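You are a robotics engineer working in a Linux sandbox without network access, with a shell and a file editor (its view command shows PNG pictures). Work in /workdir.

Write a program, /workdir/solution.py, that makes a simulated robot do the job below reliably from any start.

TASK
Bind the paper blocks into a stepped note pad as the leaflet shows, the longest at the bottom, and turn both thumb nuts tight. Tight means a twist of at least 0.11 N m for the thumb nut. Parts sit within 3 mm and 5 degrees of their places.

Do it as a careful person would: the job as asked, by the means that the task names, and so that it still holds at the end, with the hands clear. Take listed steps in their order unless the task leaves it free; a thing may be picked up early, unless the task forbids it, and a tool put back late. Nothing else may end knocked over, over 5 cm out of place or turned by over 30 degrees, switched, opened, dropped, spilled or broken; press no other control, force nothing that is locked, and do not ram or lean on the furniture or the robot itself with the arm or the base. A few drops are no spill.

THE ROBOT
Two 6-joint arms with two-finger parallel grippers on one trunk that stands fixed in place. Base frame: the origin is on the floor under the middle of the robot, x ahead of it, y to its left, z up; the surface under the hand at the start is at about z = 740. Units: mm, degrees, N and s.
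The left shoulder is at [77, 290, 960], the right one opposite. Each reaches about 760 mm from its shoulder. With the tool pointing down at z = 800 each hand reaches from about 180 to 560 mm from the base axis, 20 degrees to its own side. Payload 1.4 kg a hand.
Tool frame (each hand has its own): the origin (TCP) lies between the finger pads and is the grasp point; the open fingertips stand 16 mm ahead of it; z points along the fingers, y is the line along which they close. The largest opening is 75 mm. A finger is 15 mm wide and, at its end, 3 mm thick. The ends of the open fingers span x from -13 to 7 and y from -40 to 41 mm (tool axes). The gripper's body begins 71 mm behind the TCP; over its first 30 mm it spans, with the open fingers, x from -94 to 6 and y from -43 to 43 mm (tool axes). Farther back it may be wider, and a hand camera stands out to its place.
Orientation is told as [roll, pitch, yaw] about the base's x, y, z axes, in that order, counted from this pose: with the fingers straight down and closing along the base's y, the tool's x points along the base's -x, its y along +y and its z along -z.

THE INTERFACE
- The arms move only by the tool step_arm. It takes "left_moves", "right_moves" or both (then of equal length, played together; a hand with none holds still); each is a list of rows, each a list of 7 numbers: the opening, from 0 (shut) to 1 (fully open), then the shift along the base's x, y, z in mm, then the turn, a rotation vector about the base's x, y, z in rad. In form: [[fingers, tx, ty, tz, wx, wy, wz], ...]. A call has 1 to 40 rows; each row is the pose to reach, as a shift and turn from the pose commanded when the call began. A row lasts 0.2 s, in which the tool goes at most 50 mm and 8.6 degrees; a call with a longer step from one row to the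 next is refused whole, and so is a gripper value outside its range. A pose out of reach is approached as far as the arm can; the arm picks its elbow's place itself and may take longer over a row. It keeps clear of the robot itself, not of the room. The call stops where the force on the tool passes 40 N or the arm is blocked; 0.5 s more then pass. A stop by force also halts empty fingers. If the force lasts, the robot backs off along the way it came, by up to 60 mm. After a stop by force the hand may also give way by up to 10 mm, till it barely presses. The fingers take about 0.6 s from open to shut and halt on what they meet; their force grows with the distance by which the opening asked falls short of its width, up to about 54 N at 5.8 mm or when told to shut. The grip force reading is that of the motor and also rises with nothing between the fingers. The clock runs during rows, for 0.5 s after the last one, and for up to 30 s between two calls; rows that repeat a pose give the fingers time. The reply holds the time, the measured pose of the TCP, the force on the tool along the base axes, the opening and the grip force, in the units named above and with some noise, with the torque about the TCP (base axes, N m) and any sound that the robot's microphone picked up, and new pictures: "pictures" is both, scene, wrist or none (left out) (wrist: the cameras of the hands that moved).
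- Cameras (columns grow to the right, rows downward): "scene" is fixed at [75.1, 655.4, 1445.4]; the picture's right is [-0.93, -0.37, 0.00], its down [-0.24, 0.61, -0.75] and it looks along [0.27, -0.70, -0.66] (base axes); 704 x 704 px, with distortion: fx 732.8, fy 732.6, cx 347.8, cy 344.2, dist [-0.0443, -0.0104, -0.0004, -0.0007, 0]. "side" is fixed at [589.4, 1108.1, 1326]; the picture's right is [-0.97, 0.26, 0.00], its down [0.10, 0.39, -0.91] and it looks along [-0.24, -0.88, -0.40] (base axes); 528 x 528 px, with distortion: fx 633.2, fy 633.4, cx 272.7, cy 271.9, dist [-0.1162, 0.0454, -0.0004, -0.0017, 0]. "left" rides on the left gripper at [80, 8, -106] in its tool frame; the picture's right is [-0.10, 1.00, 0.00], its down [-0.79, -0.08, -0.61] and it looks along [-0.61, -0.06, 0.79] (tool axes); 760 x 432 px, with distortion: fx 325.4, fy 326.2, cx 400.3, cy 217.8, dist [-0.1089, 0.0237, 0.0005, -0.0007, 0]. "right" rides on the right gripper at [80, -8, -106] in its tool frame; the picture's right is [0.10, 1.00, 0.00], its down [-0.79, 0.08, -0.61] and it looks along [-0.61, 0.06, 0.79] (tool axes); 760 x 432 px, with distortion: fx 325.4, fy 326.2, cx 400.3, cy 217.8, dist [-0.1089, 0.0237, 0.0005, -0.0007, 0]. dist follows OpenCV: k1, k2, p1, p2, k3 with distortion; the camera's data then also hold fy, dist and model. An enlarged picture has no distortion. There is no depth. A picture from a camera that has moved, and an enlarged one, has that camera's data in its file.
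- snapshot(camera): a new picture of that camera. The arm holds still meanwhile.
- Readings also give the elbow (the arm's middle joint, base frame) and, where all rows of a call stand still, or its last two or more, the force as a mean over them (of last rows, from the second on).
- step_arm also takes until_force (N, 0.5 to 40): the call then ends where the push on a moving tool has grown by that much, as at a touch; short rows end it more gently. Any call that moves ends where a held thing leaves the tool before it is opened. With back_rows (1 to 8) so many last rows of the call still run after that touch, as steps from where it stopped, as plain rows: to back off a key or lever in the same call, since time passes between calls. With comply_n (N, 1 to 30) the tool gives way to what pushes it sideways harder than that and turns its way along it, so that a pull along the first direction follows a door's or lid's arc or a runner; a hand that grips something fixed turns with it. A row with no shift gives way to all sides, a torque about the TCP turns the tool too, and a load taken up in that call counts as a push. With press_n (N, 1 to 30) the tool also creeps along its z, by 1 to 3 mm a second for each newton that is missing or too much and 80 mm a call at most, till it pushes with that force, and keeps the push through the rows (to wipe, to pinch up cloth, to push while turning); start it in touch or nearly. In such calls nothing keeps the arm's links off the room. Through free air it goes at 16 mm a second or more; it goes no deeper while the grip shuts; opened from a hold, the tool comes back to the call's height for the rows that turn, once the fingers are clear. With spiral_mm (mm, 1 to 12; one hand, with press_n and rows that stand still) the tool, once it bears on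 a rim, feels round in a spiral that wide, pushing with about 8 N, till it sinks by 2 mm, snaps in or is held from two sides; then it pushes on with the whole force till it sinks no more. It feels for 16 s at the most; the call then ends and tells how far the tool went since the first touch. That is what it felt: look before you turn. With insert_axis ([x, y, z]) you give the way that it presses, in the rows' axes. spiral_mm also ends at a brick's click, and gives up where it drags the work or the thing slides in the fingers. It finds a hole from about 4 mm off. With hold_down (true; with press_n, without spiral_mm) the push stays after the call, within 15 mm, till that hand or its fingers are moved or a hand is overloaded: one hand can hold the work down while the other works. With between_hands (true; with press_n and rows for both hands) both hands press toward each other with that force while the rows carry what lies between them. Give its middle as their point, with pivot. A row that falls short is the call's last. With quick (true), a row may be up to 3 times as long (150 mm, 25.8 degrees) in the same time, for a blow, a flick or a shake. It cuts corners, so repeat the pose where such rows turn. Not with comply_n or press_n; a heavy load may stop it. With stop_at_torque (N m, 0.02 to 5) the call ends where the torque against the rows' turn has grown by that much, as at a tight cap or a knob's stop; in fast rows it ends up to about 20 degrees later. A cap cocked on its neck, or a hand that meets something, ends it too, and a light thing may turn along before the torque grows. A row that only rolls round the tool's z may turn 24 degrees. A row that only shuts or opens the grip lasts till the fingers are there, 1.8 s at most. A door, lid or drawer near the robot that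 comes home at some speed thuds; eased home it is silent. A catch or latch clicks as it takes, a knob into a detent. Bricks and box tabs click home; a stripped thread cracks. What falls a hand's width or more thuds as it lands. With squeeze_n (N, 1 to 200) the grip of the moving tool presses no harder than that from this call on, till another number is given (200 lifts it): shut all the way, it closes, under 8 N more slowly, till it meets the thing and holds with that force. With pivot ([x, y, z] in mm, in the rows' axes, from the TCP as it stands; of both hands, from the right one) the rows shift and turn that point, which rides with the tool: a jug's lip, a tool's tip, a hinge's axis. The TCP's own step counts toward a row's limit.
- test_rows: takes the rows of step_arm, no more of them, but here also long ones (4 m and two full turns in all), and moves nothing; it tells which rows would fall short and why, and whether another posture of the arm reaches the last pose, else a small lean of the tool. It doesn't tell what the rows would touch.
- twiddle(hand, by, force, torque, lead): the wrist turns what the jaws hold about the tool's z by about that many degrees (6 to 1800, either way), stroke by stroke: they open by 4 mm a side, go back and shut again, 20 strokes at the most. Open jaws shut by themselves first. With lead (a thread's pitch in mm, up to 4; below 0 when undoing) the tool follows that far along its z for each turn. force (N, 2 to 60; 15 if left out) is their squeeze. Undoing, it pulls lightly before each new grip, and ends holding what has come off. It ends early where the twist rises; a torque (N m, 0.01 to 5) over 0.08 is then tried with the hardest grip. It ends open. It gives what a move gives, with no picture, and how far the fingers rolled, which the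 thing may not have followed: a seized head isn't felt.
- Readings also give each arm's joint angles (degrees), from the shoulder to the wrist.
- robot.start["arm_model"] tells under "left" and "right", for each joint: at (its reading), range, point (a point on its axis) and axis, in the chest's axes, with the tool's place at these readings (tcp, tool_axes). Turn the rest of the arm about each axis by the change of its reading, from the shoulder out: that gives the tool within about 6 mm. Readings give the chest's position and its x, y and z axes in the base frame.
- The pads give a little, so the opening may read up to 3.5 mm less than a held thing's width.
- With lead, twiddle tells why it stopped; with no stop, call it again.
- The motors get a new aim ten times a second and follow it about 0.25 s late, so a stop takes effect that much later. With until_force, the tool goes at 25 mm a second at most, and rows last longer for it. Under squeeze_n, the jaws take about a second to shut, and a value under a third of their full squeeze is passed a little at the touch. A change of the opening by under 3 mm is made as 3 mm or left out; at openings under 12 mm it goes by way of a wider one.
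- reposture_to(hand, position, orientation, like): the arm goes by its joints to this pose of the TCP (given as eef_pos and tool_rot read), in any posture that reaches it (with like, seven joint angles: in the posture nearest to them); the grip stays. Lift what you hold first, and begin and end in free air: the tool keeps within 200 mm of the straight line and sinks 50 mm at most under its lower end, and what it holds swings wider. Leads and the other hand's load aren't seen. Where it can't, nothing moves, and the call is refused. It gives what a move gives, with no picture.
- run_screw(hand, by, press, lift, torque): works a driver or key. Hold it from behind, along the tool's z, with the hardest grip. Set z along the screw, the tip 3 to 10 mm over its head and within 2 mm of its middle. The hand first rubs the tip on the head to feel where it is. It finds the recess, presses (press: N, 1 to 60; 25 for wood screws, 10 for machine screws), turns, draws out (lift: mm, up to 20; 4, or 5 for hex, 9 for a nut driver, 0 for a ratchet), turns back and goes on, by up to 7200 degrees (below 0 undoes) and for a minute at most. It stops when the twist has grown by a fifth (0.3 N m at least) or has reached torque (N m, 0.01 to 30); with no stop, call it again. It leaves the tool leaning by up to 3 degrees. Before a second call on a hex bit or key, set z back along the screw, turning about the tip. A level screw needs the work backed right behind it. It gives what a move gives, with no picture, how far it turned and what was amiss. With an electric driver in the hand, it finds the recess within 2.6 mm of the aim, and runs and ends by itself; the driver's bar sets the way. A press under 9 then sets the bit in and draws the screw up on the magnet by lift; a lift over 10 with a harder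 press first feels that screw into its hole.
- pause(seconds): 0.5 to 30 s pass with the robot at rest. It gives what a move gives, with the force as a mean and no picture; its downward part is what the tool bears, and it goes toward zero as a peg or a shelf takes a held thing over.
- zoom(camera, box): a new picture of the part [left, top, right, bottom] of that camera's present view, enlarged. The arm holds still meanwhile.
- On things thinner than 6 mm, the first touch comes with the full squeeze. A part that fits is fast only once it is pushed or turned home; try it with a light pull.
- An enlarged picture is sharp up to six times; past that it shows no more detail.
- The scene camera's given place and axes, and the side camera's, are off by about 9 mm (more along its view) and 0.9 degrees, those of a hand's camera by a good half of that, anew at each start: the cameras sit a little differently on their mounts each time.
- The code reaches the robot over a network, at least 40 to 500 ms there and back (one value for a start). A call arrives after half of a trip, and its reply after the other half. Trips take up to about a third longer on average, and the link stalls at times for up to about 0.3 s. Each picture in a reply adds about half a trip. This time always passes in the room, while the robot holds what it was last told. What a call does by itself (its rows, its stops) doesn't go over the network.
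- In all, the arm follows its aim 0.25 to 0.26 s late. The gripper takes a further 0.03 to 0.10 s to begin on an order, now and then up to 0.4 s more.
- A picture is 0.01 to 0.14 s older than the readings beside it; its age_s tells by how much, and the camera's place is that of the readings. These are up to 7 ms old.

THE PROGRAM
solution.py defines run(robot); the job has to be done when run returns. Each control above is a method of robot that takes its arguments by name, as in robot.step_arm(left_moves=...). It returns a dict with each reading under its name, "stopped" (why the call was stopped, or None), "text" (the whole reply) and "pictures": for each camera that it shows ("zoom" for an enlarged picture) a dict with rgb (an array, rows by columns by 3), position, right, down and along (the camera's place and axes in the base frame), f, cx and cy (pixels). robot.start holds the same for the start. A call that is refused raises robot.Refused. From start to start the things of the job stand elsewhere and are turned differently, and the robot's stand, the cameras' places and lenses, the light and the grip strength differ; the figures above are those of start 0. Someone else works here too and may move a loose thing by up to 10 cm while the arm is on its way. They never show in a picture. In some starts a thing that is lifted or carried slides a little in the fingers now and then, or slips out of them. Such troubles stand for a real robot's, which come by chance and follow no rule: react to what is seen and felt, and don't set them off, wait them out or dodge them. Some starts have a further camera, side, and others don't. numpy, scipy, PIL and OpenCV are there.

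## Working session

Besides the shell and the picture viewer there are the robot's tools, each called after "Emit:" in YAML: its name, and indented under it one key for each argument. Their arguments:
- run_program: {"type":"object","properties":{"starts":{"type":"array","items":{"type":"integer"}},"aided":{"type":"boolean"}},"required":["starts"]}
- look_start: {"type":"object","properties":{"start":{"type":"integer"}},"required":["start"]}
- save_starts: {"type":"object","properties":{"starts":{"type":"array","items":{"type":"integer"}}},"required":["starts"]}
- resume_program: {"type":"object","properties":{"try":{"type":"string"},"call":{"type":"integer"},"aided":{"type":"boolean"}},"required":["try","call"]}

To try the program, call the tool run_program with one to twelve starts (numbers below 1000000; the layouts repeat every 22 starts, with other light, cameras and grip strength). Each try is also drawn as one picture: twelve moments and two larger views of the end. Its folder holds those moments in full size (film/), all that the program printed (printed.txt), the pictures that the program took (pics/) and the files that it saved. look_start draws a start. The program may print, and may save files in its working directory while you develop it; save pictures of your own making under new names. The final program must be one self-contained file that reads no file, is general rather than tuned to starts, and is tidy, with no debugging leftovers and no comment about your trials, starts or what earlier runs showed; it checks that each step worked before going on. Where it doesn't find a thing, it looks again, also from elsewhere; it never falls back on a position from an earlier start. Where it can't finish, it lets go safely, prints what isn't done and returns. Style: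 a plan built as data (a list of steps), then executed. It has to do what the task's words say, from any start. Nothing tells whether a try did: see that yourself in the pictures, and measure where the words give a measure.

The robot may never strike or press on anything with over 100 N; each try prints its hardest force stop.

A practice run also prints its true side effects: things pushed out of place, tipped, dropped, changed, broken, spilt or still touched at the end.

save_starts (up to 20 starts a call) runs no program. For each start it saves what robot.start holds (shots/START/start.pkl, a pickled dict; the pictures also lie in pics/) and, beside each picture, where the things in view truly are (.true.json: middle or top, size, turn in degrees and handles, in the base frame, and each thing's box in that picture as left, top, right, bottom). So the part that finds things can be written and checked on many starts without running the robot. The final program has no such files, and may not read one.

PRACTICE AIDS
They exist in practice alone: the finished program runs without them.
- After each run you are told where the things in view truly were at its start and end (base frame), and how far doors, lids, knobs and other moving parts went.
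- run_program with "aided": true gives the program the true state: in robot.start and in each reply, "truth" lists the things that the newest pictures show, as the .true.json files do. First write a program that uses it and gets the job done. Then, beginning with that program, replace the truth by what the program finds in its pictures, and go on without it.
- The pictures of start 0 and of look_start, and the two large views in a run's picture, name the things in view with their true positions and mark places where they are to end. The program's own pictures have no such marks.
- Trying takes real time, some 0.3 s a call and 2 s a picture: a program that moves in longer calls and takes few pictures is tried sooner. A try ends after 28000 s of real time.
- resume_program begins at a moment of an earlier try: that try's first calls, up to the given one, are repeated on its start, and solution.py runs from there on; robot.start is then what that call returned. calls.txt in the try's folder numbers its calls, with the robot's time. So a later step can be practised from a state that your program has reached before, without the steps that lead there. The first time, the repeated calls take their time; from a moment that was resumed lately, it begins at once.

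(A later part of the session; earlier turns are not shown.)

```bash
cd /workdir; cat src/a_geom.py src/b_arm.py src/c_view.py
```

```text
from itertools import islice

import cv2
import numpy as np
from scipy import fft
from scipy.optimize import minimize
from scipy.spatial.transform import Rotation

# ---------------------------------------------------------------- geometry

X, Y, Z = np.eye(3)
DOWN = np.diag([-1.0, 1.0, -1.0])           # tool axes at roll = pitch = yaw = 0
inv, norm, rad = np.linalg.inv, np.linalg.norm, np.radians


def rot(vector):
    return cv2.Rodrigues(np.asarray(vector, float))[0]


def rotvec(matrix):
    return Rotation.from_matrix(matrix).as_rotvec()


def frame(axes=np.eye(3), origin=(0, 0, 0)):
    pose = np.eye(4)
    pose[:3, :3], pose[:3, 3] = axes, origin
    return pose


def flat(origin, yaw=0.0):
    return frame(rot(Z * rad(yaw)), origin)


def tool(origin, yaw=0.0, tilt=0.0):
    """Tool pose with the fingers leaning forward by tilt about their closing line."""
    return frame(rot(Z * rad(yaw)) @ rot(-Y * rad(tilt)) @ DOWN, origin)


def twist(x):
    return frame(rot(x[3:6]), x[:3])


def shifted(pose, shift):
    return frame(origin=shift) @ pose


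def apply(pose, points):
    return np.asarray(points, float) @ pose[:3, :3].T + pose[:3, 3]


def spread_out(poses, points):
    """The points under each of the poses."""
    return points @ poses[:, :3, :3].transpose(0, 2, 1) + poses[:, None, :3, 3]


def scattered(pose, steps):
    """The pose moved by each of the steps."""
    poses = np.tile(pose, (len(steps), 1, 1))
    poses[:, :3, :3] = Rotation.from_rotvec(steps[:, 3:]).as_matrix() @ pose[:3, :3]
    poses[:, :3, 3] += steps[:, :3]
    return poses


def grid(*ranges):
    return np.stack(np.meshgrid(*ranges, indexing="ij"), -1).reshape(-1, len(ranges)).astype(float)


def batches(poses):
    return np.array_split(np.array(poses), len(poses) // 500 + 1)


def offset(goal, pose):
    """Shift and rotation vector, in the outer axes, that take pose to goal."""
    return np.r_[goal[:3, 3] - pose[:3, 3], rotvec(goal[:3, :3] @ pose[:3, :3].T)]


def moved(pose, step):
    return frame(rot(step[3:]) @ pose[:3, :3], pose[:3, 3] + step[:3])


def yaw_of(pose):
    """Heading of a pose's y axis from the outer y axis, in degrees."""
    return np.degrees(np.arctan2(-pose[0, 1], pose[1, 1]))


def lean_of(pose):
    return np.degrees(np.arccos(np.clip(pose[2, 2], -1, 1)))


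def wrap(angle, period=360.0):
    return (angle + period / 2) % period - period / 2


# ---------------------------------------------------------------- arms

DECK_FRONT, DECK_TOP = 197, 872         # a hand's camera must keep before or above these, in the base frame
LEAST_BEND = 24                         # an elbow that is bent less than this counts as stretched
CLEAR_HEIGHT = 85                       # a hand whose TCP is this high passes over the posts and all else


class Trouble(Exception):
    """A step did not work."""


class Arm:
    """One arm, moved in the job frame.

    The readings are off by joint offsets, sag and backlash; a Kalman filter learns these from the
    pictures. Friction makes each joint trail its aim, so the aim is set ahead the way the joint goes;
    a second filter learns by how much.
    """
    JOINTS = [0, 1, 3, 4, 5, 6]
    OFFSET, SAG, BASE, FLANGE, BACKLASH, DRIFT = (slice(6 * k, 6 * k + 6) for k in range(6))
    SPREAD = np.r_[[2.0] * 6, [1.0] * 6, [12.0] * 3, [0.015] * 3, [2.0] * 3, [0.008] * 3, [0.08] * 6, [0.06] * 6]

    def __init__(self, robot, name):
        start, model = robot.start, robot.start["arm_model"][name]
        chest = frame(np.array(start["chest axes"]).T, start["chest position"])
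        self.robot, self.name, self.to_job = robot, name, np.eye(4)
        self.way = 1 if name == "left" else -1
        self.rest = np.array(model["at"])[self.JOINTS]
        self.low, self.high = np.array(model["range"])[self.JOINTS].T
        self.points = apply(chest, np.array(model["point"])[self.JOINTS])
        self.axes = np.array(model["axis"])[self.JOINTS] @ chest[:3, :3].T
        self.axes /= norm(self.axes, axis=1)[:, None]
        self.tip = chest @ frame(rot(rotvec(np.array(model["tool_axes"]).T)), model["tcp"])
        self.errors, self.doubt = np.zeros(len(self.SPREAD)), np.diag(self.SPREAD ** 2)
        self.errors[self.BACKLASH][0] = 0.1
        self.side = np.zeros(6)                     # the way each joint last went, -1 to 1
        self.bias, self.friction = np.zeros(6), np.array([0.12, 0.5, 0.2, 0.22, 0.2, 0.18])
        self.lag_doubt = np.diag(np.r_[[4.0] * 3, [0.01] * 3, 0.3 * self.friction] ** 2)
        self.motors = np.array(start[name + "_joint angles"])[self.JOINTS]
        self.read(start)
        self.command, self.grip = self.read_pose, 1.0
        self.mount = inv(self.read_pose) @ camera_pose(start["pictures"][name])
        self.read_mount = self.mount.copy()

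    def chain(self, angles, pose=np.eye(4)):
        axes, points = np.empty((6, 3)), np.empty((6, 3))
        for k in range(6):
            axes[k], points[k] = pose[:3, :3] @ self.axes[k], apply(pose, self.points[k])
            turn = rot(self.axes[k] * rad(angles[k] - self.rest[k]))
            pose = pose @ frame(turn, self.points[k] - turn @ self.points[k])
        pose = pose @ self.tip
        return pose, rad(np.c_[np.cross(axes, pose[:3, 3] - points), axes].T)

    def loads(self, angles):
        """Roughly how hard the hand's weight turns each joint."""
        pose, jacobian = self.chain(angles)
        return -np.degrees(jacobian[2] + np.cross(jacobian[3:].T, pose[:3, :3] @ (-44, 0, -110))[:, 2]) / 200

    def model(self, angles):
        """True tool pose in the job frame at these link angles, and its Jacobian."""
        e = self.errors
        true = angles + e[self.OFFSET] + e[self.SAG] * self.loads(angles) + e[self.DRIFT]
        pose, jacobian = self.chain(true, self.to_job @ twist(e[self.BASE]))
        return pose @ twist(e[self.FLANGE]), jacobian

    def solve(self, goal, angles=None, model=None, margin=1.5):
        """Joint angles for a pose, and by how much they miss it."""
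        angles = (self.angles if angles is None else angles).copy()
        weight = np.array([1, 1, 1, 200, 200, 200])
        for _ in range(25):
            pose, jacobian = (model or self.model)(angles)
            miss, jacobian = offset(goal, pose) * weight, jacobian * weight[:, None]
            if norm(miss) < 0.02:
                break
            step = np.linalg.solve(jacobian.T @ jacobian + 0.03 * min(norm(miss), 20) * np.eye(6), jacobian.T @ miss)
            new = np.clip(angles + step / max(1, abs(step).max() / 20), self.low + margin, self.high - margin)
            if abs(new - angles).max() < 0.002:
                break
            angles = new
        return angles, norm(miss)

    @property
    def angles(self):
        return self.motors - self.errors[self.BACKLASH] * self.side

    @property
    def pose(self):
        return self.model(self.angles)[0]

    def clears_deck(self, angles):
        """Whether the camera keeps off the deck that the arms stand on."""
        x, _, z = apply(self.chain(angles)[0], self.read_mount[:3, 3])
        return x > DECK_FRONT or z > DECK_TOP

    def heading_to(self, point):
        """The heading from the shoulder to a point."""
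        x, y, _ = point - apply(self.to_job, self.points[0])
        return np.degrees(np.arctan2(y, x))

    def read(self, reply):
        self.reply = reply
        turn = Rotation.from_euler("xyz", reply[self.name + "_tool_rot"], degrees=True).as_matrix()
        self.opening = reply[self.name + "_opening"]
        self.note(frame(turn @ DOWN, reply[self.name + "_eef_pos"]), np.array(reply[self.name + "_joint angles"])[self.JOINTS])

    def note(self, read_pose, guess):
        """Take in where the motors put the tool; guess: their angles, roughly."""
        self.read_pose = read_pose
        motors = self.solve(read_pose, guess, self.chain, margin=-5)[0]
        keep = np.ones(len(self.SPREAD))
        keep[self.DRIFT] = np.exp(-0.02 - norm(motors - self.motors) / 25)
        self.errors *= keep
        self.doubt = self.doubt * np.outer(keep, keep) + np.diag((1 - keep ** 2) * self.SPREAD ** 2)
        self.motors = motors

    def sensitivity(self):
        """How the tool's pose depends on the errors."""
        pose, jacobian = self.model(self.angles)
        base, turn = self.to_job, pose[:3, :3]
        swing = np.c_[np.cross(base[:3, :3].T, pose[:3, 3] - base[:3, 3]), base[:3, :3].T].T
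        return np.c_[jacobian, jacobian * self.loads(self.angles), np.r_[base[:3, :3], np.zeros((3, 3))], swing,
                     np.kron(np.eye(2), turn), -jacobian * self.side, jacobian]

    def learn(self, pose, spread):
        """Take in a measured tool pose with its covariance."""
        first = self.errors.copy()
        for _ in range(3):
            slope = self.sensitivity()
            gain = self.doubt @ slope.T @ inv(slope @ self.doubt @ slope.T + spread)
            self.errors = first + gain @ (offset(pose, self.pose) + slope @ (self.errors - first))
        self.doubt -= gain @ slope @ self.doubt
        self.doubt = (self.doubt + self.doubt.T) / 2

    def play(self, path, grip=None, free=True, hold=0, **options):
        """Run through joint angles, one set a row. free: nothing but friction holds the arm back."""
        self.grip = self.grip if grip is None else grip / 75
        start = last = self.angles
        aim, commands = self.motors, [self.command]
        for angles in path:
            going = abs(angles - last) > 0.01
            self.side = np.where(going, np.sign(angles - last), self.side)
            aim = np.where(going, angles + (self.friction + self.errors[self.BACKLASH]) * self.side, aim)
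            last, begin = np.where(going, angles, last), commands[-1]
            step = offset(moved(self.chain(aim)[0], self.bias), begin)
            count = int(max(norm(step[:3]) / 49, np.degrees(norm(step[3:])) / 8.4)) + 1
            commands += [moved(begin, step * (k + 1) / count) for k in range(count)]
        commands += commands[-1:] * hold
        for first in range(1, len(commands), 40):
            rows = [[self.grip, *map(float, offset(pose, self.command))] for pose in commands[first:first + 40]]
            self.read(self.robot.step_arm(**{self.name + "_moves": rows}, pictures="none", **options))
            self.command = commands[first + len(rows) - 1]
            stopped = self.reply["stopped"] or next((told for key, told in self.reply.items() if "out of reach" in key), None)
            if stopped:
                self.command = moved(self.read_pose, self.bias)
                return stopped
        if free:
            self.learn_lag(last + self.errors[self.BACKLASH] * self.side, last - start)
        return None

    def learn_lag(self, wanted, change):
        """Learn from where the motors came to rest how far the command must lead them."""
        pose, jacobian = self.chain(wanted)
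        slid = abs(change) > 0.1
        slope = np.c_[np.eye(6), jacobian * self.side * slid]
        self.lag_doubt[:6, :6] += (0.02 + norm(change) / 60) * np.diag([0.6, 0.6, 1.5] + [0.002] * 3) ** 2
        noise = np.diag([0.8, 0.8, 1.2] + [0.002] * 3) ** 2 + jacobian * np.where(slid, 0.003, 1.0) @ jacobian.T
        gain = self.lag_doubt @ slope.T @ inv(slope @ self.lag_doubt @ slope.T + noise)
        step = gain @ offset(pose, self.read_pose)
        self.bias, self.friction = self.bias + step[:6], np.clip(self.friction + step[6:], 0.03, 1.5)
        self.lag_doubt -= gain @ slope @ self.lag_doubt

    def fingers(self, opening, pictures="none", **options):
        """Open or shut the fingers, with the arm at rest."""
        self.grip = opening / 75
        self.read(self.robot.step_arm(**{self.name + "_moves": [[self.grip] + [0.0] * 6] * 3}, pictures=pictures, **options))

    def settle(self):
        """Wait till the arm has stopped swaying."""
        for _ in range(4):
            before = self.read_pose
            self.read(self.robot.pause(seconds=0.5))
            if norm((self.read_pose - before)[:3, 3]) < 0.3:
                return

    def glide(self, point, target, dive=0.8, step=0.6, **options):
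        """Lower a point that rides with the tool to a target, tipping the tool's nose down by dive degrees.

        The tipping keeps shoulder, elbow and wrist all sliding one way, which makes the move repeatable.
        """
        path, angles, begin = [], self.angles, apply(self.pose, point)
        count = int(norm(target - begin) / step) + 1
        for part in np.arange(1, count + 1) / count:
            for _ in range(2):
                pose, jacobian = self.model(angles)
                lever = jacobian[:3, :4] + np.cross(jacobian[3:, :4].T, pose[:3, :3] @ point).T
                miss = np.r_[begin + part * (target - begin) - apply(pose, point), part * dive - (angles - self.angles)[1:4].sum()]
                angles = angles + np.r_[np.linalg.solve(np.r_[lever, [[0, 1, 1, 1]]], miss), 0, 0]
            path.append(angles)
        if abs(angles - self.angles)[0] * norm(lever[:, 0]) < 0.25:
            path = [np.r_[self.angles[0], angles[1:]] for angles in path]
        return self.play(path, hold=1, comply_n=30, **options)

    def nose_up(self, goal, point, degrees):
        """The goal, tipped back about a point of the tool so that glides bring it level."""
        axis = self.model(self.solve(goal)[0])[1][3:, 1]
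        centre = apply(goal, point)
        return frame(origin=centre) @ frame(rot(-axis / norm(axis) * rad(degrees))) @ frame(origin=-centre) @ goal

    def line(self, goals, step=40.0, turn=7.0):
        """Joint angles along straight lines through the goals, slowing toward the end."""
        path, pose, angles = [], self.pose, self.angles
        for index, goal in enumerate(goals):
            change = offset(goal, pose)
            count = int(np.ceil(max(norm(change[:3]) / step, np.degrees(norm(change[3:])) / turn, 1e-3)))
            parts = list(np.arange(1, count + 1) / count)
            if index == len(goals) - 1:
                size = max(norm(change[:3]), 300 * norm(change[3:]), 1e-3)
                parts[-1:] = [1 - left / size for left in (8, 2.5, 0.7) if left < 0.6 * size / count] + [1]
            for part in parts:
                angles, miss = self.solve(moved(pose, change * part), angles)
                if miss > (4.0 if part == 1 and index == len(goals) - 1 else 15.0):
                    raise Trouble(f"the {self.name} hand cannot reach there")
                path.append(angles)
            pose = goal
        return path

    def go(self, *goals, step=40.0, turn=7.0, **options):
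        """Move through the goals. Returns why the move was stopped, if it was."""
        return self.play(self.line(goals, step, turn), **options)

    def lifted(self, pose):
        """The pose, raised till the hand passes over the work and its camera over the deck, and drawn in to within reach."""
        x, _, z = apply(self.chain(self.solve(pose, self.rest)[0])[0], self.read_mount[:3, 3])
        pose = shifted(pose, Z * max(CLEAR_HEIGHT - pose[2, 3], DECK_TOP + 15 - z - max(x - DECK_FRONT - 30, 0), 0))
        for _ in range(10):
            if self.solve(pose, self.rest)[0][2] > LEAST_BEND - 4:
                break
            pose = shifted(pose, rot(Z * rad(self.heading_to(pose[:3, 3]))) @ X * -5)
        return pose

    def route(self, goal):
        """Poses that lead up, straight across, turning the way the joints can, and down to the goal."""
        start, end = self.lifted(self.pose), self.lifted(goal)
        first, last = self.solve(start)[0], self.solve(end, self.rest)[0]
        count = int(max(abs(last - first).max() / 40, norm((end - start)[:3, 3]) / 80)) + 1
        across = [self.lifted(frame(self.model(first + part * (last - first))[0][:3, :3], (start + part * (end - start))[:3, 3]))
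                  for part in np.arange(1, count) / count]
        rise, drop = ([high] if low[2, 3] < high[2, 3] else [] for low, high in ((self.pose, start), (goal, end)))
        return rise + across + drop + [goal]


# ---------------------------------------------------------------- pictures

WHITE = (-0.14, 0.24)       # tints are counted from that of the racks' wood


def camera_pose(shot):
    return frame(rot(rotvec(np.array([shot["right"], shot["down"], shot["along"]]).T)), shot["position"])


class View:
    """A picture with its lens and its camera's pose in the job frame."""

    def __init__(self, shot, pose, cast=(0, 0)):
        self.rgb, self.pose, self.cast = shot["rgb"], pose, cast
        self.focal = np.array([shot["f"], shot.get("fy", shot["f"])], float)
        self.centre = np.array([shot["cx"], shot["cy"]], float)
        self.dist = np.array(shot.get("dist", np.zeros(5)), float)
        self.image = cv2.GaussianBlur(self.rgb.astype(np.float32), (0, 0), 0.7)
        self.free = np.ones(self.rgb.shape[:2], np.uint8)       # zero where the hand is in the way
        self.free[:3] = self.free[-3:] = self.free[:, :3] = self.free[:, -3:] = 0
        self.fields = {}

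    def project(self, points, pose=None):
        pose = self.pose if pose is None else pose
        local = (np.asarray(points, float) - pose[:3, 3]) @ pose[:3, :3]
        depth = np.maximum(local[..., 2], 1e-3)
        x, y = local[..., 0] / depth, local[..., 1] / depth
        k1, k2, p1, p2, k3 = self.dist
        r2 = np.minimum(x * x + y * y, 3.0)
        gain = 1 + r2 * (k1 + r2 * (k2 + r2 * k3))
        bent = np.stack([x * gain + 2 * p1 * x * y + p2 * (r2 + 2 * x * x),
                         y * gain + p1 * (r2 + 2 * y * y) + 2 * p2 * x * y], -1)
        return np.clip(bent * self.focal + self.centre, -2e4, 2e4)

    def sample(self, pixels, image=None, method=cv2.INTER_LINEAR):
        shape = pixels.shape[:-1]
        grid = pixels.reshape(shape[0], -1, 2).astype(np.float32)
        values = cv2.remap(self.image if image is None else image, grid, None, method)
        return values.reshape(shape + values.shape[2:])

    def shows(self, pixels):
        return self.sample(pixels, self.free, cv2.INTER_NEAREST) > 0

    def directions(self, blur):
        """For each pixel, the direction across the edges near it (as a doubled angle) times their clearness."""
        if blur not in self.fields:
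            logs = np.log(self.image + 20)
            dx, dy = (cv2.Sobel(logs, -1, k, 1 - k, scale=1 / 8) for k in (1, 0))
            field = np.dstack([(dx * dx - dy * dy).sum(2), (2 * dx * dy).sum(2)])
            field *= (self.free / ((dx * dx + dy * dy).sum(2) + 0.05 ** 2))[..., None]
            self.fields[blur] = cv2.GaussianBlur(field, (0, 0), blur)
        return self.fields[blur]

    def tints(self):
        """For each pixel, the logs of red and of blue over green, less the camera's colour cast."""
        logs = np.log(self.image + 6)
        return logs[..., ::2] - logs[..., 1:2] - np.float32(self.cast)

    def likeness(self, tint):
        """For each pixel, how like this tint it is (0 to 1), be it under a sheen, and whether it is free."""
        if tint not in self.fields:
            away, paler = self.tints() - np.float32(tint), np.subtract(WHITE, tint) + 1e-6
            away = away - np.clip(away @ paler / (paler @ paler), 0, 0.3)[..., None] * paler
            like = np.exp(-0.5 * (away ** 2).sum(2) / (0.06 + 0.06 * norm(tint)) ** 2)
            self.fields[tint] = np.dstack([like * self.free, self.free]).astype(np.float32)
        return self.fields[tint]

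    def cover(self, points, grow=5):
        """Leave out what lies behind the hull of these points."""
        ahead = (points - self.pose[:3, 3]) @ self.pose[:3, 2] > 5
        if ahead.sum() > 2:
            hull = cv2.convexHull(self.project(points[ahead]).astype(np.int32))
            cv2.fillConvexPoly(self.free, hull, 0)
            cv2.polylines(self.free, [hull], True, 0, 2 * grow)


# An edge is a row of: point, direction, kind.
STEP, RIDGE, DARK_LEFT = 0, 1, 2


def segment(a, b, spacing, kind=STEP, trim=1.0):
    a, b = np.array(a, float), np.array(b, float)
    length = norm(b - a)
    count = max(1, round(length / spacing))
    places = trim + (length - 2 * trim) * (np.arange(count) + 0.5) / count
    return np.c_[a + np.outer(places, b - a) / length, np.tile((b - a) / length, (count, 1)), np.full(count, kind)]


def ring(centre, radius, count):
    angle = (np.arange(count) + 0.5) * 2 * np.pi / count
    out = np.c_[np.cos(angle), np.sin(angle), np.zeros(count)]
    return np.c_[centre + radius * out, np.cross(Z, out), np.full(count, STEP)]


def corners(box):
    return np.array([(x, y, z) for z in box[4:6] for x, y in
                     ((box[0], box[2]), (box[1], box[2]), (box[1], box[3]), (box[0], box[3]))], float)


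def box_edges(box, spacing):
    c = corners(box)
    return np.vstack([segment(c[level + k], c[level + (k + 1) % 4], spacing) for level in (0, 4) for k in range(4)])


def flanks(centre, radius, low, high, eye, spacing):
    """The two outlines of an upright cylinder as seen from the eye."""
    toward = np.r_[eye[:2] - centre[:2], 0]
    lean = min(radius / norm(toward), 0.9)
    toward /= norm(toward)
    places = [np.r_[centre[:2], 0] + radius * (lean * toward + way * np.sqrt(1 - lean ** 2) * np.cross(Z, toward))
              for way in (1, -1)]
    return np.vstack([segment(place + Z * low, place + Z * high, spacing, trim=0.3) for place in places])


def hidden(points, eye, boxes):
    boxes = np.array(boxes, float).reshape(-1, 6)
    sight = eye - points
    sight = np.where(abs(sight) < 1e-6, 1e-6, sight)[:, None]
    a, b = (boxes[:, 0::2] + 0.15 - points[:, None]) / sight, (boxes[:, 1::2] - 0.15 - points[:, None]) / sight
    enter, leave = np.minimum(a, b).max(2), np.maximum(a, b).min(2)
    return ((enter < leave) & (leave > 0) & (enter < 1)).any(1)


def edge_peaks(view, edges, camera, reach):
    """Across each edge: where the picture changes most, and how clearly."""
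    at = view.project(edges[:, :3], camera)
    along = view.project(edges[:, :3] + 0.1 * edges[:, 3:6], camera) - at
    along /= norm(along, axis=1)[:, None] + 1e-9
    across, steps = np.c_[-along[:, 1], along[:, 0]], np.arange(-reach - 2, reach + 2.01, 0.5)
    line = at[:, None] + steps[None, :, None] * across[:, None]
    colour = sum(view.sample(line + k * along[:, None], method=cv2.INTER_CUBIC) for k in (-1.5, 0, 1.5)) / 3
    grey = colour.mean(2)
    level = cv2.blur(grey, (17, 1))[:, 4:-4] + 20
    change = colour[:, 5:-3] - colour[:, 3:-5]
    before, here, after = grey[:, :-8], grey[:, 4:-4], grey[:, 8:]
    ridge = 0.9 * (2 * here - before - after) * (here > np.maximum(before, after))
    kind = edges[:, 6:7]
    response = np.where(kind == STEP, norm(change, axis=2), np.where(kind == RIDGE, ridge, -1.7 * change.mean(2)))
    a, b, c = response[:, :-2], response[:, 1:-1], response[:, 2:]
    peak = (b > a) & (b >= c)
    places = steps[5:-5] + 0.25 * (a - c) / np.where(peak, a - 2 * b + c, -1) * peak
    contrast = b / level[:, 1:-1]
    return at, across, places, peak * (contrast > 0.03) * contrast ** 2 / (contrast ** 2 + 0.08 ** 2)


def fit_edges(sights, pose, prior, widths, expected=None):
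    """Fit a body's pose to its edges in some views.

    sights: pairs of a view and the edges (in the body's frame) to look for in it; prior: covariance
    of the pose about the expected one, in the body's frame; widths: search widths in pixels, wide
    to narrow. Returns the pose, the information gained, and the share of edges that were found.
    """
    expected, trust = pose if expected is None else expected, inv(prior)
    probes = np.array([0.1, 0.1, 0.1, 0.001, 0.001, 0.001])
    for width in widths:
        found = []
        for view, edges in sights:
            camera = inv(pose) @ view.pose
            edges = edges[view.shows(view.project(edges[:, :3], camera))]
            if len(edges):
                at, across, places, weights = edge_peaks(view, edges, camera, int(2.5 * width) + 2)
                slope = [((view.project(edges[:, :3], inv(twist(probe)) @ camera) - at) * across).sum(1)
                         for probe in np.diag(probes)]
                found.append((np.array(slope).T / probes, places, weights))
        if not found:
            return expected, np.zeros((6, 6)), 0.0
        slope, places, weights = map(np.vstack, zip(*found))
        away, change = offset(inv(expected) @ pose, np.eye(4)), np.zeros(6)
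        for _ in range(6):
            pull = weights * np.exp(-0.5 * ((places - (slope @ change)[:, None]) / width) ** 2)
            mass = pull.sum(1)
            target, sure = (pull * places).sum(1) / (mass + 1e-9), mass / (mass + 0.15)
            scaled = slope.T * sure / (2 * width) ** 2
            change = np.linalg.solve(scaled @ slope + trust, scaled @ target - trust @ away)
        pose = pose @ twist(change)
    return pose, scaled @ slope, float(np.mean(sure * (abs(target - slope @ change) < width)))


def edge_scores(view, edges, poses, blur):
    """How well the edges lie along the picture's own edges, for a body at each of many poses."""
    scores, field = [], view.directions(blur)
    for batch in batches(poses):
        at, ahead = (view.project(spread_out(batch, edges[:, :3] + step * edges[:, 3:6])) for step in (0, 0.1))
        dx, dy = np.moveaxis(ahead - at, -1, 0)
        seen = view.sample(at, field)
        scores.append(((seen[..., 0] * (dy * dy - dx * dx) - seen[..., 1] * 2 * dx * dy) / (dx * dx + dy * dy + 1e-12)).mean(1))
    return np.concatenate(scores)


def carried(pose):
    """Matrix that turns a small twist in this pose's own frame into one about the outer origin."""
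    turn = pose[:3, :3]
    return np.block([[turn, np.cross(pose[:3, 3], turn.T).T], [np.zeros((3, 3)), turn]])


def spread_of(shift, turn):
    """Covariance of a pose from standard deviations in mm and degrees."""
    return np.diag(np.r_[np.broadcast_to(shift, 3), rad(np.broadcast_to(turn, 3))] ** 2)


# ---------------------------------------------------------------- the gripper as its own camera sees it

FINGER = np.array([(-47.9, 0.2, -45), (-27.0, 0.2, -15), (-20.0, 0.2, 0), (-5.7, 0.2, 16), (5.2, 0.2, 16),
                   (5.2, 3.0, 16), (4.8, 6.6, -2.9), (4.6, 8.2, -10.8), (3.9, 23.1, -45)])
FINGER_ROOT = np.array([(5, 0, -72), (5, 26, -55), (5, 12, -72), (-60, 0, -60)])
PALM = (-94, 6, -45, 45, -72, -57)


def finger(points, opening, way):
    return (points + Y * opening / 2) * (1, way, 1)


def finger_edges(opening):
    outlines = [finger(FINGER, opening, way)[::way] for way in (1, -1)]
    return np.vstack([segment(a, b, 1.2, DARK_LEFT, 0.6) for line in outlines for a, b in zip(line, line[1:])])


def cover_hand(view, pose, opening):
    for way in (1, -1):
        for points in (FINGER[1:-1], np.r_[FINGER[[0, 1, -2, -1]], FINGER_ROOT, [(5, 0, -12)]]):
            view.cover(apply(pose, finger(points, opening, way)), 4)
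    view.cover(apply(pose, corners(PALM)))
```

```bash
cd /workdir; cat src/d_jig.py src/e_hand.py src/f_parts.py
```

```text
# ---------------------------------------------------------------- the jig
# Job frame: origin on the table under the middle of the back board, x toward the posts, z up.

TABLE_HEIGHT = 740
MAT, MAT_TOP, TABLE_FRONT = (-183, 106, -330, 330), 0.85, -203
RACK, RACK_TOP, RAIL_TOP, RAILS = (-143, 80, 68, 304), 4, 14, (72, 19, -74, -89, -128)
LEAFLET_FOOT, LEAFLET_HALF, LEAFLET_LEAN, WALL = 101.5, 210, rad(27), -488
BOARD = (-72, 72, -30, 30, 0, 8)
POST_X, POST_Y, POST_TOP, POST_RADIUS = 59, 20, 46, 2.4


def jig_boxes():
    boxes = [BOARD]
    for way in (1, -1):
        span = sorted((way * RACK[2], way * RACK[3]))
        boxes += [(*RACK[:2], *span, 0, RACK_TOP)] + [(x - 3, x + 3, *span, RACK_TOP, RAIL_TOP) for x in RAILS]
        boxes += [(-40, 40, *sorted((way * 30.4, way * 41.5)), 0, 7.6), (*sorted((way * 72.4, way * 83.5)), -20, 20, 0, 7.6)]
    return boxes


def jig_lines():
    outline = corners((*MAT, MAT_TOP, MAT_TOP))[:4]
    lines = [box_edges(box, 4 if abs(box[2]) < 60 else 8) for box in JIG_BOXES]
    lines += [segment(outline[k - 1], outline[k], 8) for k in range(4)]
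    lines += [segment((TABLE_FRONT, -400, 0), (TABLE_FRONT, 400, 0), 10)]
    lines += [segment((x, -315, MAT_TOP), (x, 315, MAT_TOP), 6, RIDGE) for x in np.arange(-158.4, 93, 50)]
    lines += [segment((-167, y, MAT_TOP), (93, y, MAT_TOP), 6, RIDGE) for y in np.arange(-285.2, 315, 50)]
    lines = np.vstack(lines)
    return lines[(lines[:, 0] < LEAFLET_FOOT) | (abs(lines[:, 1]) > LEAFLET_HALF + 10)]


JIG_BOXES = jig_boxes()
JIG_LINES = jig_lines()
SURFACES = [(np.eye(4), box) for box in JIG_BOXES + [(*MAT, 0, MAT_TOP)]]
FIXTURES = SURFACES + [(np.eye(4), (POST_X - 3, POST_X + 3, y - 3, y + 3, 0, POST_TOP)) for y in (POST_Y, -POST_Y)]
PAD = [(np.eye(4), (-84, 84, -42, 42, 0, POST_TOP))]


def jig_edges(eye, things=()):
    """The jig's edges that the eye sees past the jig itself and past things, given as (pose, box)."""
    posts = [flanks(np.array([POST_X, y]), POST_RADIUS, 10, 39, eye, 3) for y in (POST_Y, -POST_Y)]
    edges = np.vstack([JIG_LINES] + posts)
    edges = edges[~hidden(edges[:, :3], eye, JIG_BOXES)]
    for pose, box in things:
        grown = np.array(box) + (-1.5, 1.5, -1.5, 1.5, -1, 1)
        edges = edges[~hidden(apply(inv(pose), edges[:, :3]), apply(inv(pose), eye), grown)]
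    return edges


def jig_pattern():
    """Points on the jig, each with whether it is wood (or paper) rather than dark mat."""
    x, y = (g.ravel() for g in np.meshgrid(np.arange(-198, 100, 7.0), np.arange(-343, 346, 7.0)))
    raised = np.any([(x > b[0]) & (x < b[1]) & (y > b[2]) & (y < b[3]) for b in JIG_BOXES], 0)
    wood = raised | (x < MAT[0]) | (abs(y) > MAT[3])
    keep = (x < 60) | (abs(y) < RACK[2])
    return np.c_[x, y, 6.0 * raised][keep], wood[keep] * 1.0


PATTERN, PATTERN_WOOD = jig_pattern()


def pattern_matcher(view, blur, stride=1):
    """A function that tells how well the pattern of wood and mat fits the view, for the jig at each of some poses."""
    colour = cv2.GaussianBlur(view.image, (0, 0), 1) + 8
    vivid = np.ptp(colour, axis=2) / colour.max(2)
    warm = np.maximum((colour[..., 0] - colour[..., 2]) / (colour[..., 0] + colour[..., 2]), vivid - 0.45)
    free = view.free.astype(np.float32)
    warm = cv2.GaussianBlur(warm.clip(-0.2, 0.25) * free, (0, 0), blur) / (cv2.GaussianBlur(free, (0, 0), blur) + 1e-3)
    layers, wood = np.dstack([warm, free]), PATTERN_WOOD[::stride]

    def match(poses):
        points = spread_out(poses, PATTERN[::stride])
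        value, seen = np.moveaxis(view.sample(view.project(points), layers), -1, 0)
        weight = seen / np.maximum(((points - view.pose[:3, 3]) ** 2).sum(2), 1)
        weight /= weight.sum(1, keepdims=True) + 1e-12
        a, b = (x - (weight * x).sum(1, keepdims=True) for x in (value, wood))
        ab, aa, bb = ((weight * x).sum(1) for x in (a * b, a * a, b * b))
        return ab / np.sqrt(aa * bb + 1e-9) * np.minimum(1, 2.5 * seen.mean(1))
    return lambda poses: np.concatenate([match(batch) for batch in batches(poses)])


def guess_jig(views, count=4):
    """The likeliest poses of the jig on the table, from views placed above the table's top."""
    poses = np.array([flat((x, y, 0), yaw) for x in range(340, 641, 20) for y in range(-420, 421, 20)
                      for yaw in range(-60, 61, 10)])
    matchers = [pattern_matcher(view, 5, 7) for view in views]
    scores, guesses = sum(np.maximum(match(poses), 0) ** 2 for match in matchers), []
    steps = np.array([flat((x, y, 0), yaw) for x in range(-15, 16, 5) for y in range(-15, 16, 5) for yaw in range(-8, 9, 2)])
    for _ in range(count):
        best = poses[np.argmax(scores)]
        scores[norm(poses[:, :3, 3] - best[:3, 3], axis=1) < 70] = -1
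        near = sum(np.maximum(match(best @ steps), 0) ** 2 for match in matchers)
        guesses.append((near.max(), best @ steps[np.argmax(near)]))
    LOG("jig", None, None, None, *[(round(g[0], 2), np.round(g[1][:2, 3]).tolist(), round(yaw_of(g[1]))) for g in guesses])
    return [pose for _, pose in sorted(guesses, key=lambda guess: -guess[0])]


def align_roughly(view):
    """The jig's pose that best fits its pattern in a view whose camera may be turned and shifted somewhat."""
    def nudged(pose, x):
        return view.pose @ twist(x) @ inv(view.pose) @ pose

    turns = rad(np.arange(-8, 8.1, 2))
    poses = [nudged(np.eye(4), np.r_[0, 0, 0, a, b, c]) for a in turns for b in turns for c in turns[1:-1]]
    best = poses[np.argmax(pattern_matcher(view, 5, 3)(poses))]
    scale = np.array([4, 4, 4, 0.012, 0.012, 0.012])
    for blur in (4, 2):
        match = pattern_matcher(view, blur)
        fit = minimize(lambda x: 2e-4 * x @ x - match([nudged(best, x * scale)])[0], np.zeros(6), method="Powell",
                       options=dict(xtol=0.05, ftol=1e-3))
        best = nudged(best, fit.x * scale)
    return best


# ---------------------------------------------------------------- an arm with its camera

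FOUND = 0.4          # share of a body's edges that must be seen


class Hand(Arm):
    """An arm that finds itself in the job frame with its own camera."""
    cast = (0, 0)           # the tint of the racks' wood in this camera
    part = hold = width = None          # what it holds, that part's pose in the tool's frame, and how wide it is

    def holds(self):
        return -6.5 < self.opening - self.width < 4.5

    def play(self, path, *arguments, **options):
        stopped = super().play(path, *arguments, **options)
        LOG("stopped", None, None, None, stopped, self.opening, self.pose[:3, 3]) if stopped else None
        if self.part and not self.holds():
            raise Trouble(f"the {self.part.name} slipped out of the {self.name} hand")
        return stopped

    def move(self, *goals, **options):
        """Move through the goals, which nothing should stop."""
        stopped = self.go(*goals, **options)
        if stopped:
            raise Trouble(f"the {self.name} arm was stopped on its way: {stopped}")

    def let_go(self, rise=50):
        """Open the fingers and rise."""
        self.part = None
        self.fingers(open_for(self.width))
        self.move(shifted(self.pose, Z * rise))

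    def swing(self, grip, centre, to, **options):
        """Swing the tool, at this pose in a nut's frame, about the nut's axis to a heading."""
        now = to + wrap(yaw_of(self.pose @ inv(grip)) - to)
        headings = np.linspace(now, to, int(abs(to - now) / 7.5) + 2)[1:]
        return self.go(*[flat(centre, heading) @ grip for heading in headings], turn=8.0, **options)

    def view_of(self, shot):
        pose = self.pose
        view = View(shot, pose @ self.mount @ inv(self.read_pose @ self.read_mount) @ camera_pose(shot), self.cast)
        cover_hand(view, pose, self.opening)
        return view

    def snapshot(self):
        self.settle()
        shot = self.robot.snapshot(camera=self.name)["pictures"][self.name]
        LOG("  creep", None, None, None, offset(camera_pose(shot) @ inv(self.read_mount), self.read_pose))
        self.note(camera_pose(shot) @ inv(self.read_mount), self.motors)
        return shot

    def enlarge(self, view, points, margin=12):
        """An enlarged picture of where these points lie in the view."""
        pixels = view.project(points)
        size = np.array(view.rgb.shape[1::-1], float)
        middle = (pixels.min(0) + pixels.max(0)) / 2
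        half = size / 2 * np.clip(((np.ptp(pixels, axis=0) + 2 * margin) / size).max(), 1 / 6, 1)
        middle = np.clip(middle, half, size - half)
        box = [int(round(v)) for v in (*(middle - half), *(middle + half))]
        return self.robot.zoom(camera=self.name, box=box)["pictures"]["zoom"]

    def close_up(self, view, points, margin=12):
        """An enlarged view of these points, from where the hand still stands."""
        close = self.view_of(self.enlarge(view, points, margin))
        close.pose = view.pose @ inv(self.pose @ self.mount) @ close.pose
        return close

    def find_fingers(self):
        """Find how the camera sits on the hand, from the outline of the fingers. Returns whether it did."""
        self.fingers(75, pictures="wrist")
        shot = self.reply["pictures"][self.name]
        LOG("mount", None, None, None, self.read_mount[:3, 3], (inv(self.read_pose) @ camera_pose(shot))[:3, 3])
        self.read_mount = inv(self.read_pose) @ camera_pose(shot)
        view, edges = View(shot, self.read_mount), finger_edges(self.opening)
        grey = cv2.GaussianBlur(np.log(view.image.mean(2) + 10), (0, 0), 1.5)
        along = view.project(edges[:, :3] + 0.1 * edges[:, 3:6]) - view.project(edges[:, :3])
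        across = 2 * np.c_[-along[:, 1], along[:, 0]] / norm(along, axis=1)[:, None]

        def contrast(pose):
            at = view.project(edges[:, :3], pose)
            return np.clip(view.sample((at - across)[None], grey) - view.sample((at + across)[None], grey), -0.3, 0.5).mean()

        shifts = grid(range(-15, 16), range(-15, 16), range(-18, 19, 4))
        view.pose = max((self.read_mount @ frame(origin=shift) for shift in shifts), key=contrast)
        prior = carried(view.pose) @ spread_of((5, 5, 8), 0.5) @ carried(view.pose).T
        pose, _, _ = fit_edges([(view, edges)], np.eye(4), prior, (2, 1.5, 1, 0.7))
        close = self.enlarge(view, apply(pose, edges[edges[:, 2] > -20, :3]))
        close = View(close, view.pose @ inv(camera_pose(shot)) @ camera_pose(close))
        pose, _, share = fit_edges([(view, edges), (close, edges)], pose, prior, (2, 1.5, 1.5), np.eye(4))
        LOG("fingers", None, None, None, self.name, share)
        if share > 0.55:
            self.mount = inv(pose) @ view.pose
        return share > 0.55

    def find_cast(self, view):
        pixels = view.project(PATTERN[(PATTERN[:, 2] > 0) & (abs(PATTERN[:, 1]) > RACK[2])])
        self.cast = np.median(view.sample(pixels[None, view.shows(pixels)], view.tints())[0], 0) + view.cast

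    def locate(self, shots, things=(), rough=False):
        """Learn where the hand truly is from the jig in its pictures. Returns the views and the share of edges found."""
        views = [self.view_of(shot) for shot in shots]
        pose, slope = self.pose, self.sensitivity()
        to_job = carried(frame(origin=pose[:3, 3]))
        prior = to_job @ (4 * slope @ self.doubt @ slope.T + spread_of(1, 0.2)) @ to_job.T
        guess = align_roughly(views[0]) if rough else np.eye(4)
        edges = jig_edges(apply(inv(guess), views[0].pose[:3, 3]), things)
        widths = (4, 3, 2, 1.5, 1, 0.7, 0.7)
        fits = [fit_edges([(views[0], edges)], guess, prior, widths, np.eye(4))]
        if fits[0][2] < 0.55:
            fits += [fit_edges([(views[0], edges)], shifted(guess, 5 * way), 4 * prior, (6, 5) + widths, np.eye(4))
                     for way in (0 * X, X, -X, Y, -Y, Z, -Z)]
        seen, information, share = max(fits, key=lambda fit: fit[2])
        if len(views) > 1:
            seen, information, _ = fit_edges([(view, edges) for view in views], seen, prior, widths[3:], np.eye(4))
        if share > FOUND:
            self.learn(inv(seen) @ pose, inv(to_job.T @ information @ to_job + inv(spread_of(50, 20))) + spread_of(0.05, 0.02))
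            for view in views:
                view.pose = inv(seen) @ view.pose
        return views, share


# ---------------------------------------------------------------- the parts
# A part's frame: origin in the middle of its underside, x toward its holes, z up.

HOLE_RADIUS, HOLE_INSET, WIDTH, LABEL = 3.25, 10.5, 56, (-26.4, 2.2, -22.3, 22.3)
NUT_RADIUS, NUT_HEIGHT, COLLAR_RADIUS, COLLAR_HEIGHT = 8, 15, 5.5, 5
NUTS_PLACE = (POST_X - 9, POST_X + 9, -POST_Y - 9, POST_Y + 9, 30, POST_TOP + NUT_HEIGHT + 3)
BRASS, NUT_CORNER = (0.09, -0.56), flat((-2, 0, 5.5))
PLATES = [          # from the bottom up: name, length, thickness, tint, and whether it has a label
    ("purple paper block", 134, 3, (0.08, 0.68)), ("blue paper block", 126, 3, (-0.41, 0.62)),
    ("teal paper block", 118, 3, (-0.72, 0.30)), ("green paper block", 110, 3, (-0.51, -0.04)),
    ("yellow paper block", 102, 3, (0.02, -0.46)), ("orange paper block", 94, 3, (0.32, -0.27)),
    ("red paper block", 86, 3, (0.58, 0.19)), ("pink paper block", 78, 3, (0.19, 0.38)),
    ("front cover", 70, 2, (0.09, -0.12), True), ("binding bar", 22, 5, (0.14, -0.17))]


def rectangle(box, count):
    """The edges round a box's top, with so many points on each."""
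    top = corners(box)[4:]
    return np.vstack([segment(top[k - 1], top[k], norm(top[k] - top[k - 1]) / count) for k in range(4)])


class Part:
    pose = None             # where it was last seen
    mounted = False         # whether it is on the posts
    tried = ()              # the hands and tilts with which it has been reached for
    ways = (0,)             # the turns that leave its outline alike but not the part


class Plate(Part):
    """A paper block, the cover or the bar: a flat box with two holes."""
    squeeze, lean, smooth = 10, 10, True

    def __init__(self, name, length, thickness, tint, label=False):
        self.name, self.length, self.thickness = name, length, thickness
        self.box = (-length / 2, length / 2, -WIDTH / 2, WIDTH / 2, 0, thickness)
        self.two_way = length < WIDTH           # the bar has its holes along its middle
        self.headings, self.ways = (range(0, 180, 6), (0,)) if self.two_way else (range(0, 360, 6), (0, 180))
        self.holes = X * (0 if self.two_way else length / 2 - HOLE_INSET)
        self.spots = self.holes + grid([0], (POST_Y, -POST_Y), [thickness])
        self.marks = np.vstack([ring(spot, HOLE_RADIUS, 64 if self.two_way else 12) for spot in self.spots])
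        face = grid(np.linspace(-1, 1, 2 if self.two_way else 7) * (length / 2 - 3.5), np.linspace(-24.5, 24.5, 7), [thickness])
        self.patches = [(tint, face)]
        if label:
            self.marks = np.vstack([self.marks, rectangle((*LABEL, 0, thickness), 8)])
            self.patches = [(tint, face[face[:, 0] > 9]), (WHITE, grid((-20, -5), (-15, -5, 5, 15), [thickness]))]
        self.features = np.split(rectangle(self.box, 12), 4) + [self.marks[::5 if self.two_way else 1]]
        self.outline = np.vstack(self.features)
        self.around = rectangle(np.add(self.box, (-4, 4, -4, 4, 0, 0)), 6)[:, :3]

    def edges(self, eye):
        edges = np.vstack([box_edges(self.box, 1.5), self.marks])
        return edges[~hidden(edges[:, :3], eye, self.box)]

    def grips(self, rough):
        """Ways to hold it: cost, frame of the fingertips' lowest corner, width held, and turns that leave it alike."""
        if self.two_way:
            return [(cost + dear, flat((0, 0, 0), yaw) @ flat((x, 0, -depth)), width, (0, 180))
                    for dear, yaw, width, x in ((0, 0, WIDTH, -2.5), (0, 180, WIDTH, -2.5), (30, 90, self.length, -3),
                                                (30, -90, self.length, -3))
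                    for cost, depth in ((0, 2), (2, -0.7), (25, -2))]
        depths = ((0, 4.5), (25, 1.5), (50, -0.6))
        square = [(cost + 0.25 * abs(x + 4) + 0.5 * max(0, x - self.holes[0] + 25), flat((x, 0, -depth)), WIDTH, (0,))
                  for x in np.arange(-28, 21, 4.0) if x > 6 - self.length / 2 for cost, depth in depths]
        backward = [(cost + 60, flat((x, 0, -depth), 180), WIDTH, (0,)) for x in (-10, 4, 18) for cost, depth in depths]
        askew = [(cost + 70, flat((x, 0, -depth), 16 * way) @ frame(rot(X * rad(3 * way))), WIDTH + 4, (0,))
                 for x in (-16, -28) for cost, depth in depths[:2] for way in (1, -1) if rough]
        rolled = [(cost + 80 + abs(roll) + abs(x) / 2, flat((x, 0, -depth - WIDTH / 2 * np.tan(rad(abs(roll))))) @ frame(rot(X * rad(roll))),
                   WIDTH - 3, (0,)) for x in np.arange(10 - self.length / 2, self.length / 2, 9) for cost, depth in depths[1:]
                  for roll in (0, 5, -5, 10, -10, 17, -17, 25, -25) if rough]
        return square + backward + askew + rolled


class Nut(Part):
    """A thumb nut. It is knurled, and so is best measured in pictures that are not enlarged."""
    name, thickness, squeeze, lean, smooth = "thumb nut", NUT_HEIGHT, 25, 0.1, False
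    box, holes, spots, headings = (-NUT_RADIUS, NUT_RADIUS, -NUT_RADIUS, NUT_RADIUS, 0, NUT_HEIGHT), np.zeros(3), np.zeros((0, 3)), [0]
    outline = ring(Z * NUT_HEIGHT, NUT_RADIUS - 0.7, 24)
    features = [outline]
    around = ring(Z * 11, NUT_RADIUS + 6, 16)[:, :3]
    patches = [(BRASS, np.vstack([ring(Z * height, radius, 8) for height, radius in ((NUT_HEIGHT, 4.5), (7, 4))])[:, :3])]

    def grips(self, rough):
        return [(abs(yaw) / 15, flat((0, 0, 0), yaw) @ NUT_CORNER, 2 * NUT_RADIUS, (-yaw,)) for yaw in range(-120, 121, 15)]

    def edges(self, eye):
        def near_side(edges):
            return ((eye - edges[:, :3]) * edges[:, :3] * (1, 1, 0)).sum(1) > 0

        knurl = (COLLAR_HEIGHT, NUT_HEIGHT - 1)
        rims = np.vstack([ring(np.zeros(3), COLLAR_RADIUS, 36)] + [ring(Z * height, NUT_RADIUS - 0.15, 48) for height in knurl])
        edges = np.vstack([rims[near_side(rims)], flanks(np.zeros(3), COLLAR_RADIUS, 0, COLLAR_HEIGHT, eye, 0.7)])
        sight, top = eye - edges[:, :3], ring(Z * NUT_HEIGHT, NUT_RADIUS - 0.7, 48)
        under = edges[:, :2] + sight[:, :2] * np.maximum(COLLAR_HEIGHT - edges[:, 2:3], 0) / np.maximum(sight[:, 2:], 1e-3)
        return np.vstack([edges[norm(under, axis=1) > NUT_RADIUS - 0.3], top[~near_side(top)],
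                          flanks(np.zeros(3), NUT_RADIUS - 0.1, *knurl, eye, 1)])


def fit_part(part, views, pose, prior, widths=(3, 2, 1.5, 1), expected=None):
    """Fit a part's pose to views. Returns the pose and the share of its edges that were found."""
    sights = [(view, part.edges(apply(inv(pose), view.pose[:3, 3]))) for view in views]
    pose, _, share = fit_edges(sights, pose, prior, widths, expected)
    return pose, share


def fit_held(part, views, tool_pose, hold, slack):
    """Fit a part that lies between the fingers and may have slid or tipped there by about slack (mm, degrees).

    Returns the pose and the share of its edges that were found, less a toll for having moved.
    """
    def fit(start):
        pose, share = fit_part(part, views, start, prior, (4, 3, 2, 1.5, 1))
        slip = offset(pose, tool_pose @ hold)
        return pose, share - 0.005 * (norm(slip[:3]) + np.degrees(norm(slip[3:])))

    slides, tips = np.linspace(-slack, slack, 13), rad(np.linspace(-slack, slack, 7))
    poses = [tool_pose @ frame(rot(Y * tip), TIP + (x, 0, z)) @ shifted(hold, -TIP) for x in slides for z in slides for tip in tips]
    edges = part.edges(apply(inv(tool_pose @ hold), views[0].pose[:3, 3]))[::2]
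    scores = sum(edge_scores(view, edges, poses, slack / 4 * (1 + 2 * k)) for k, view in enumerate(views))
    starts = [tool_pose @ hold] + [poses[k] for k in np.argsort(-scores)[:4]]
    axes = np.kron(np.eye(2), hold[:3, :3])
    prior = axes.T @ spread_of((slack, 0.6, slack), (1.2, slack, 1.2)) @ axes
    return max(map(fit, starts), key=lambda found: found[1])
```

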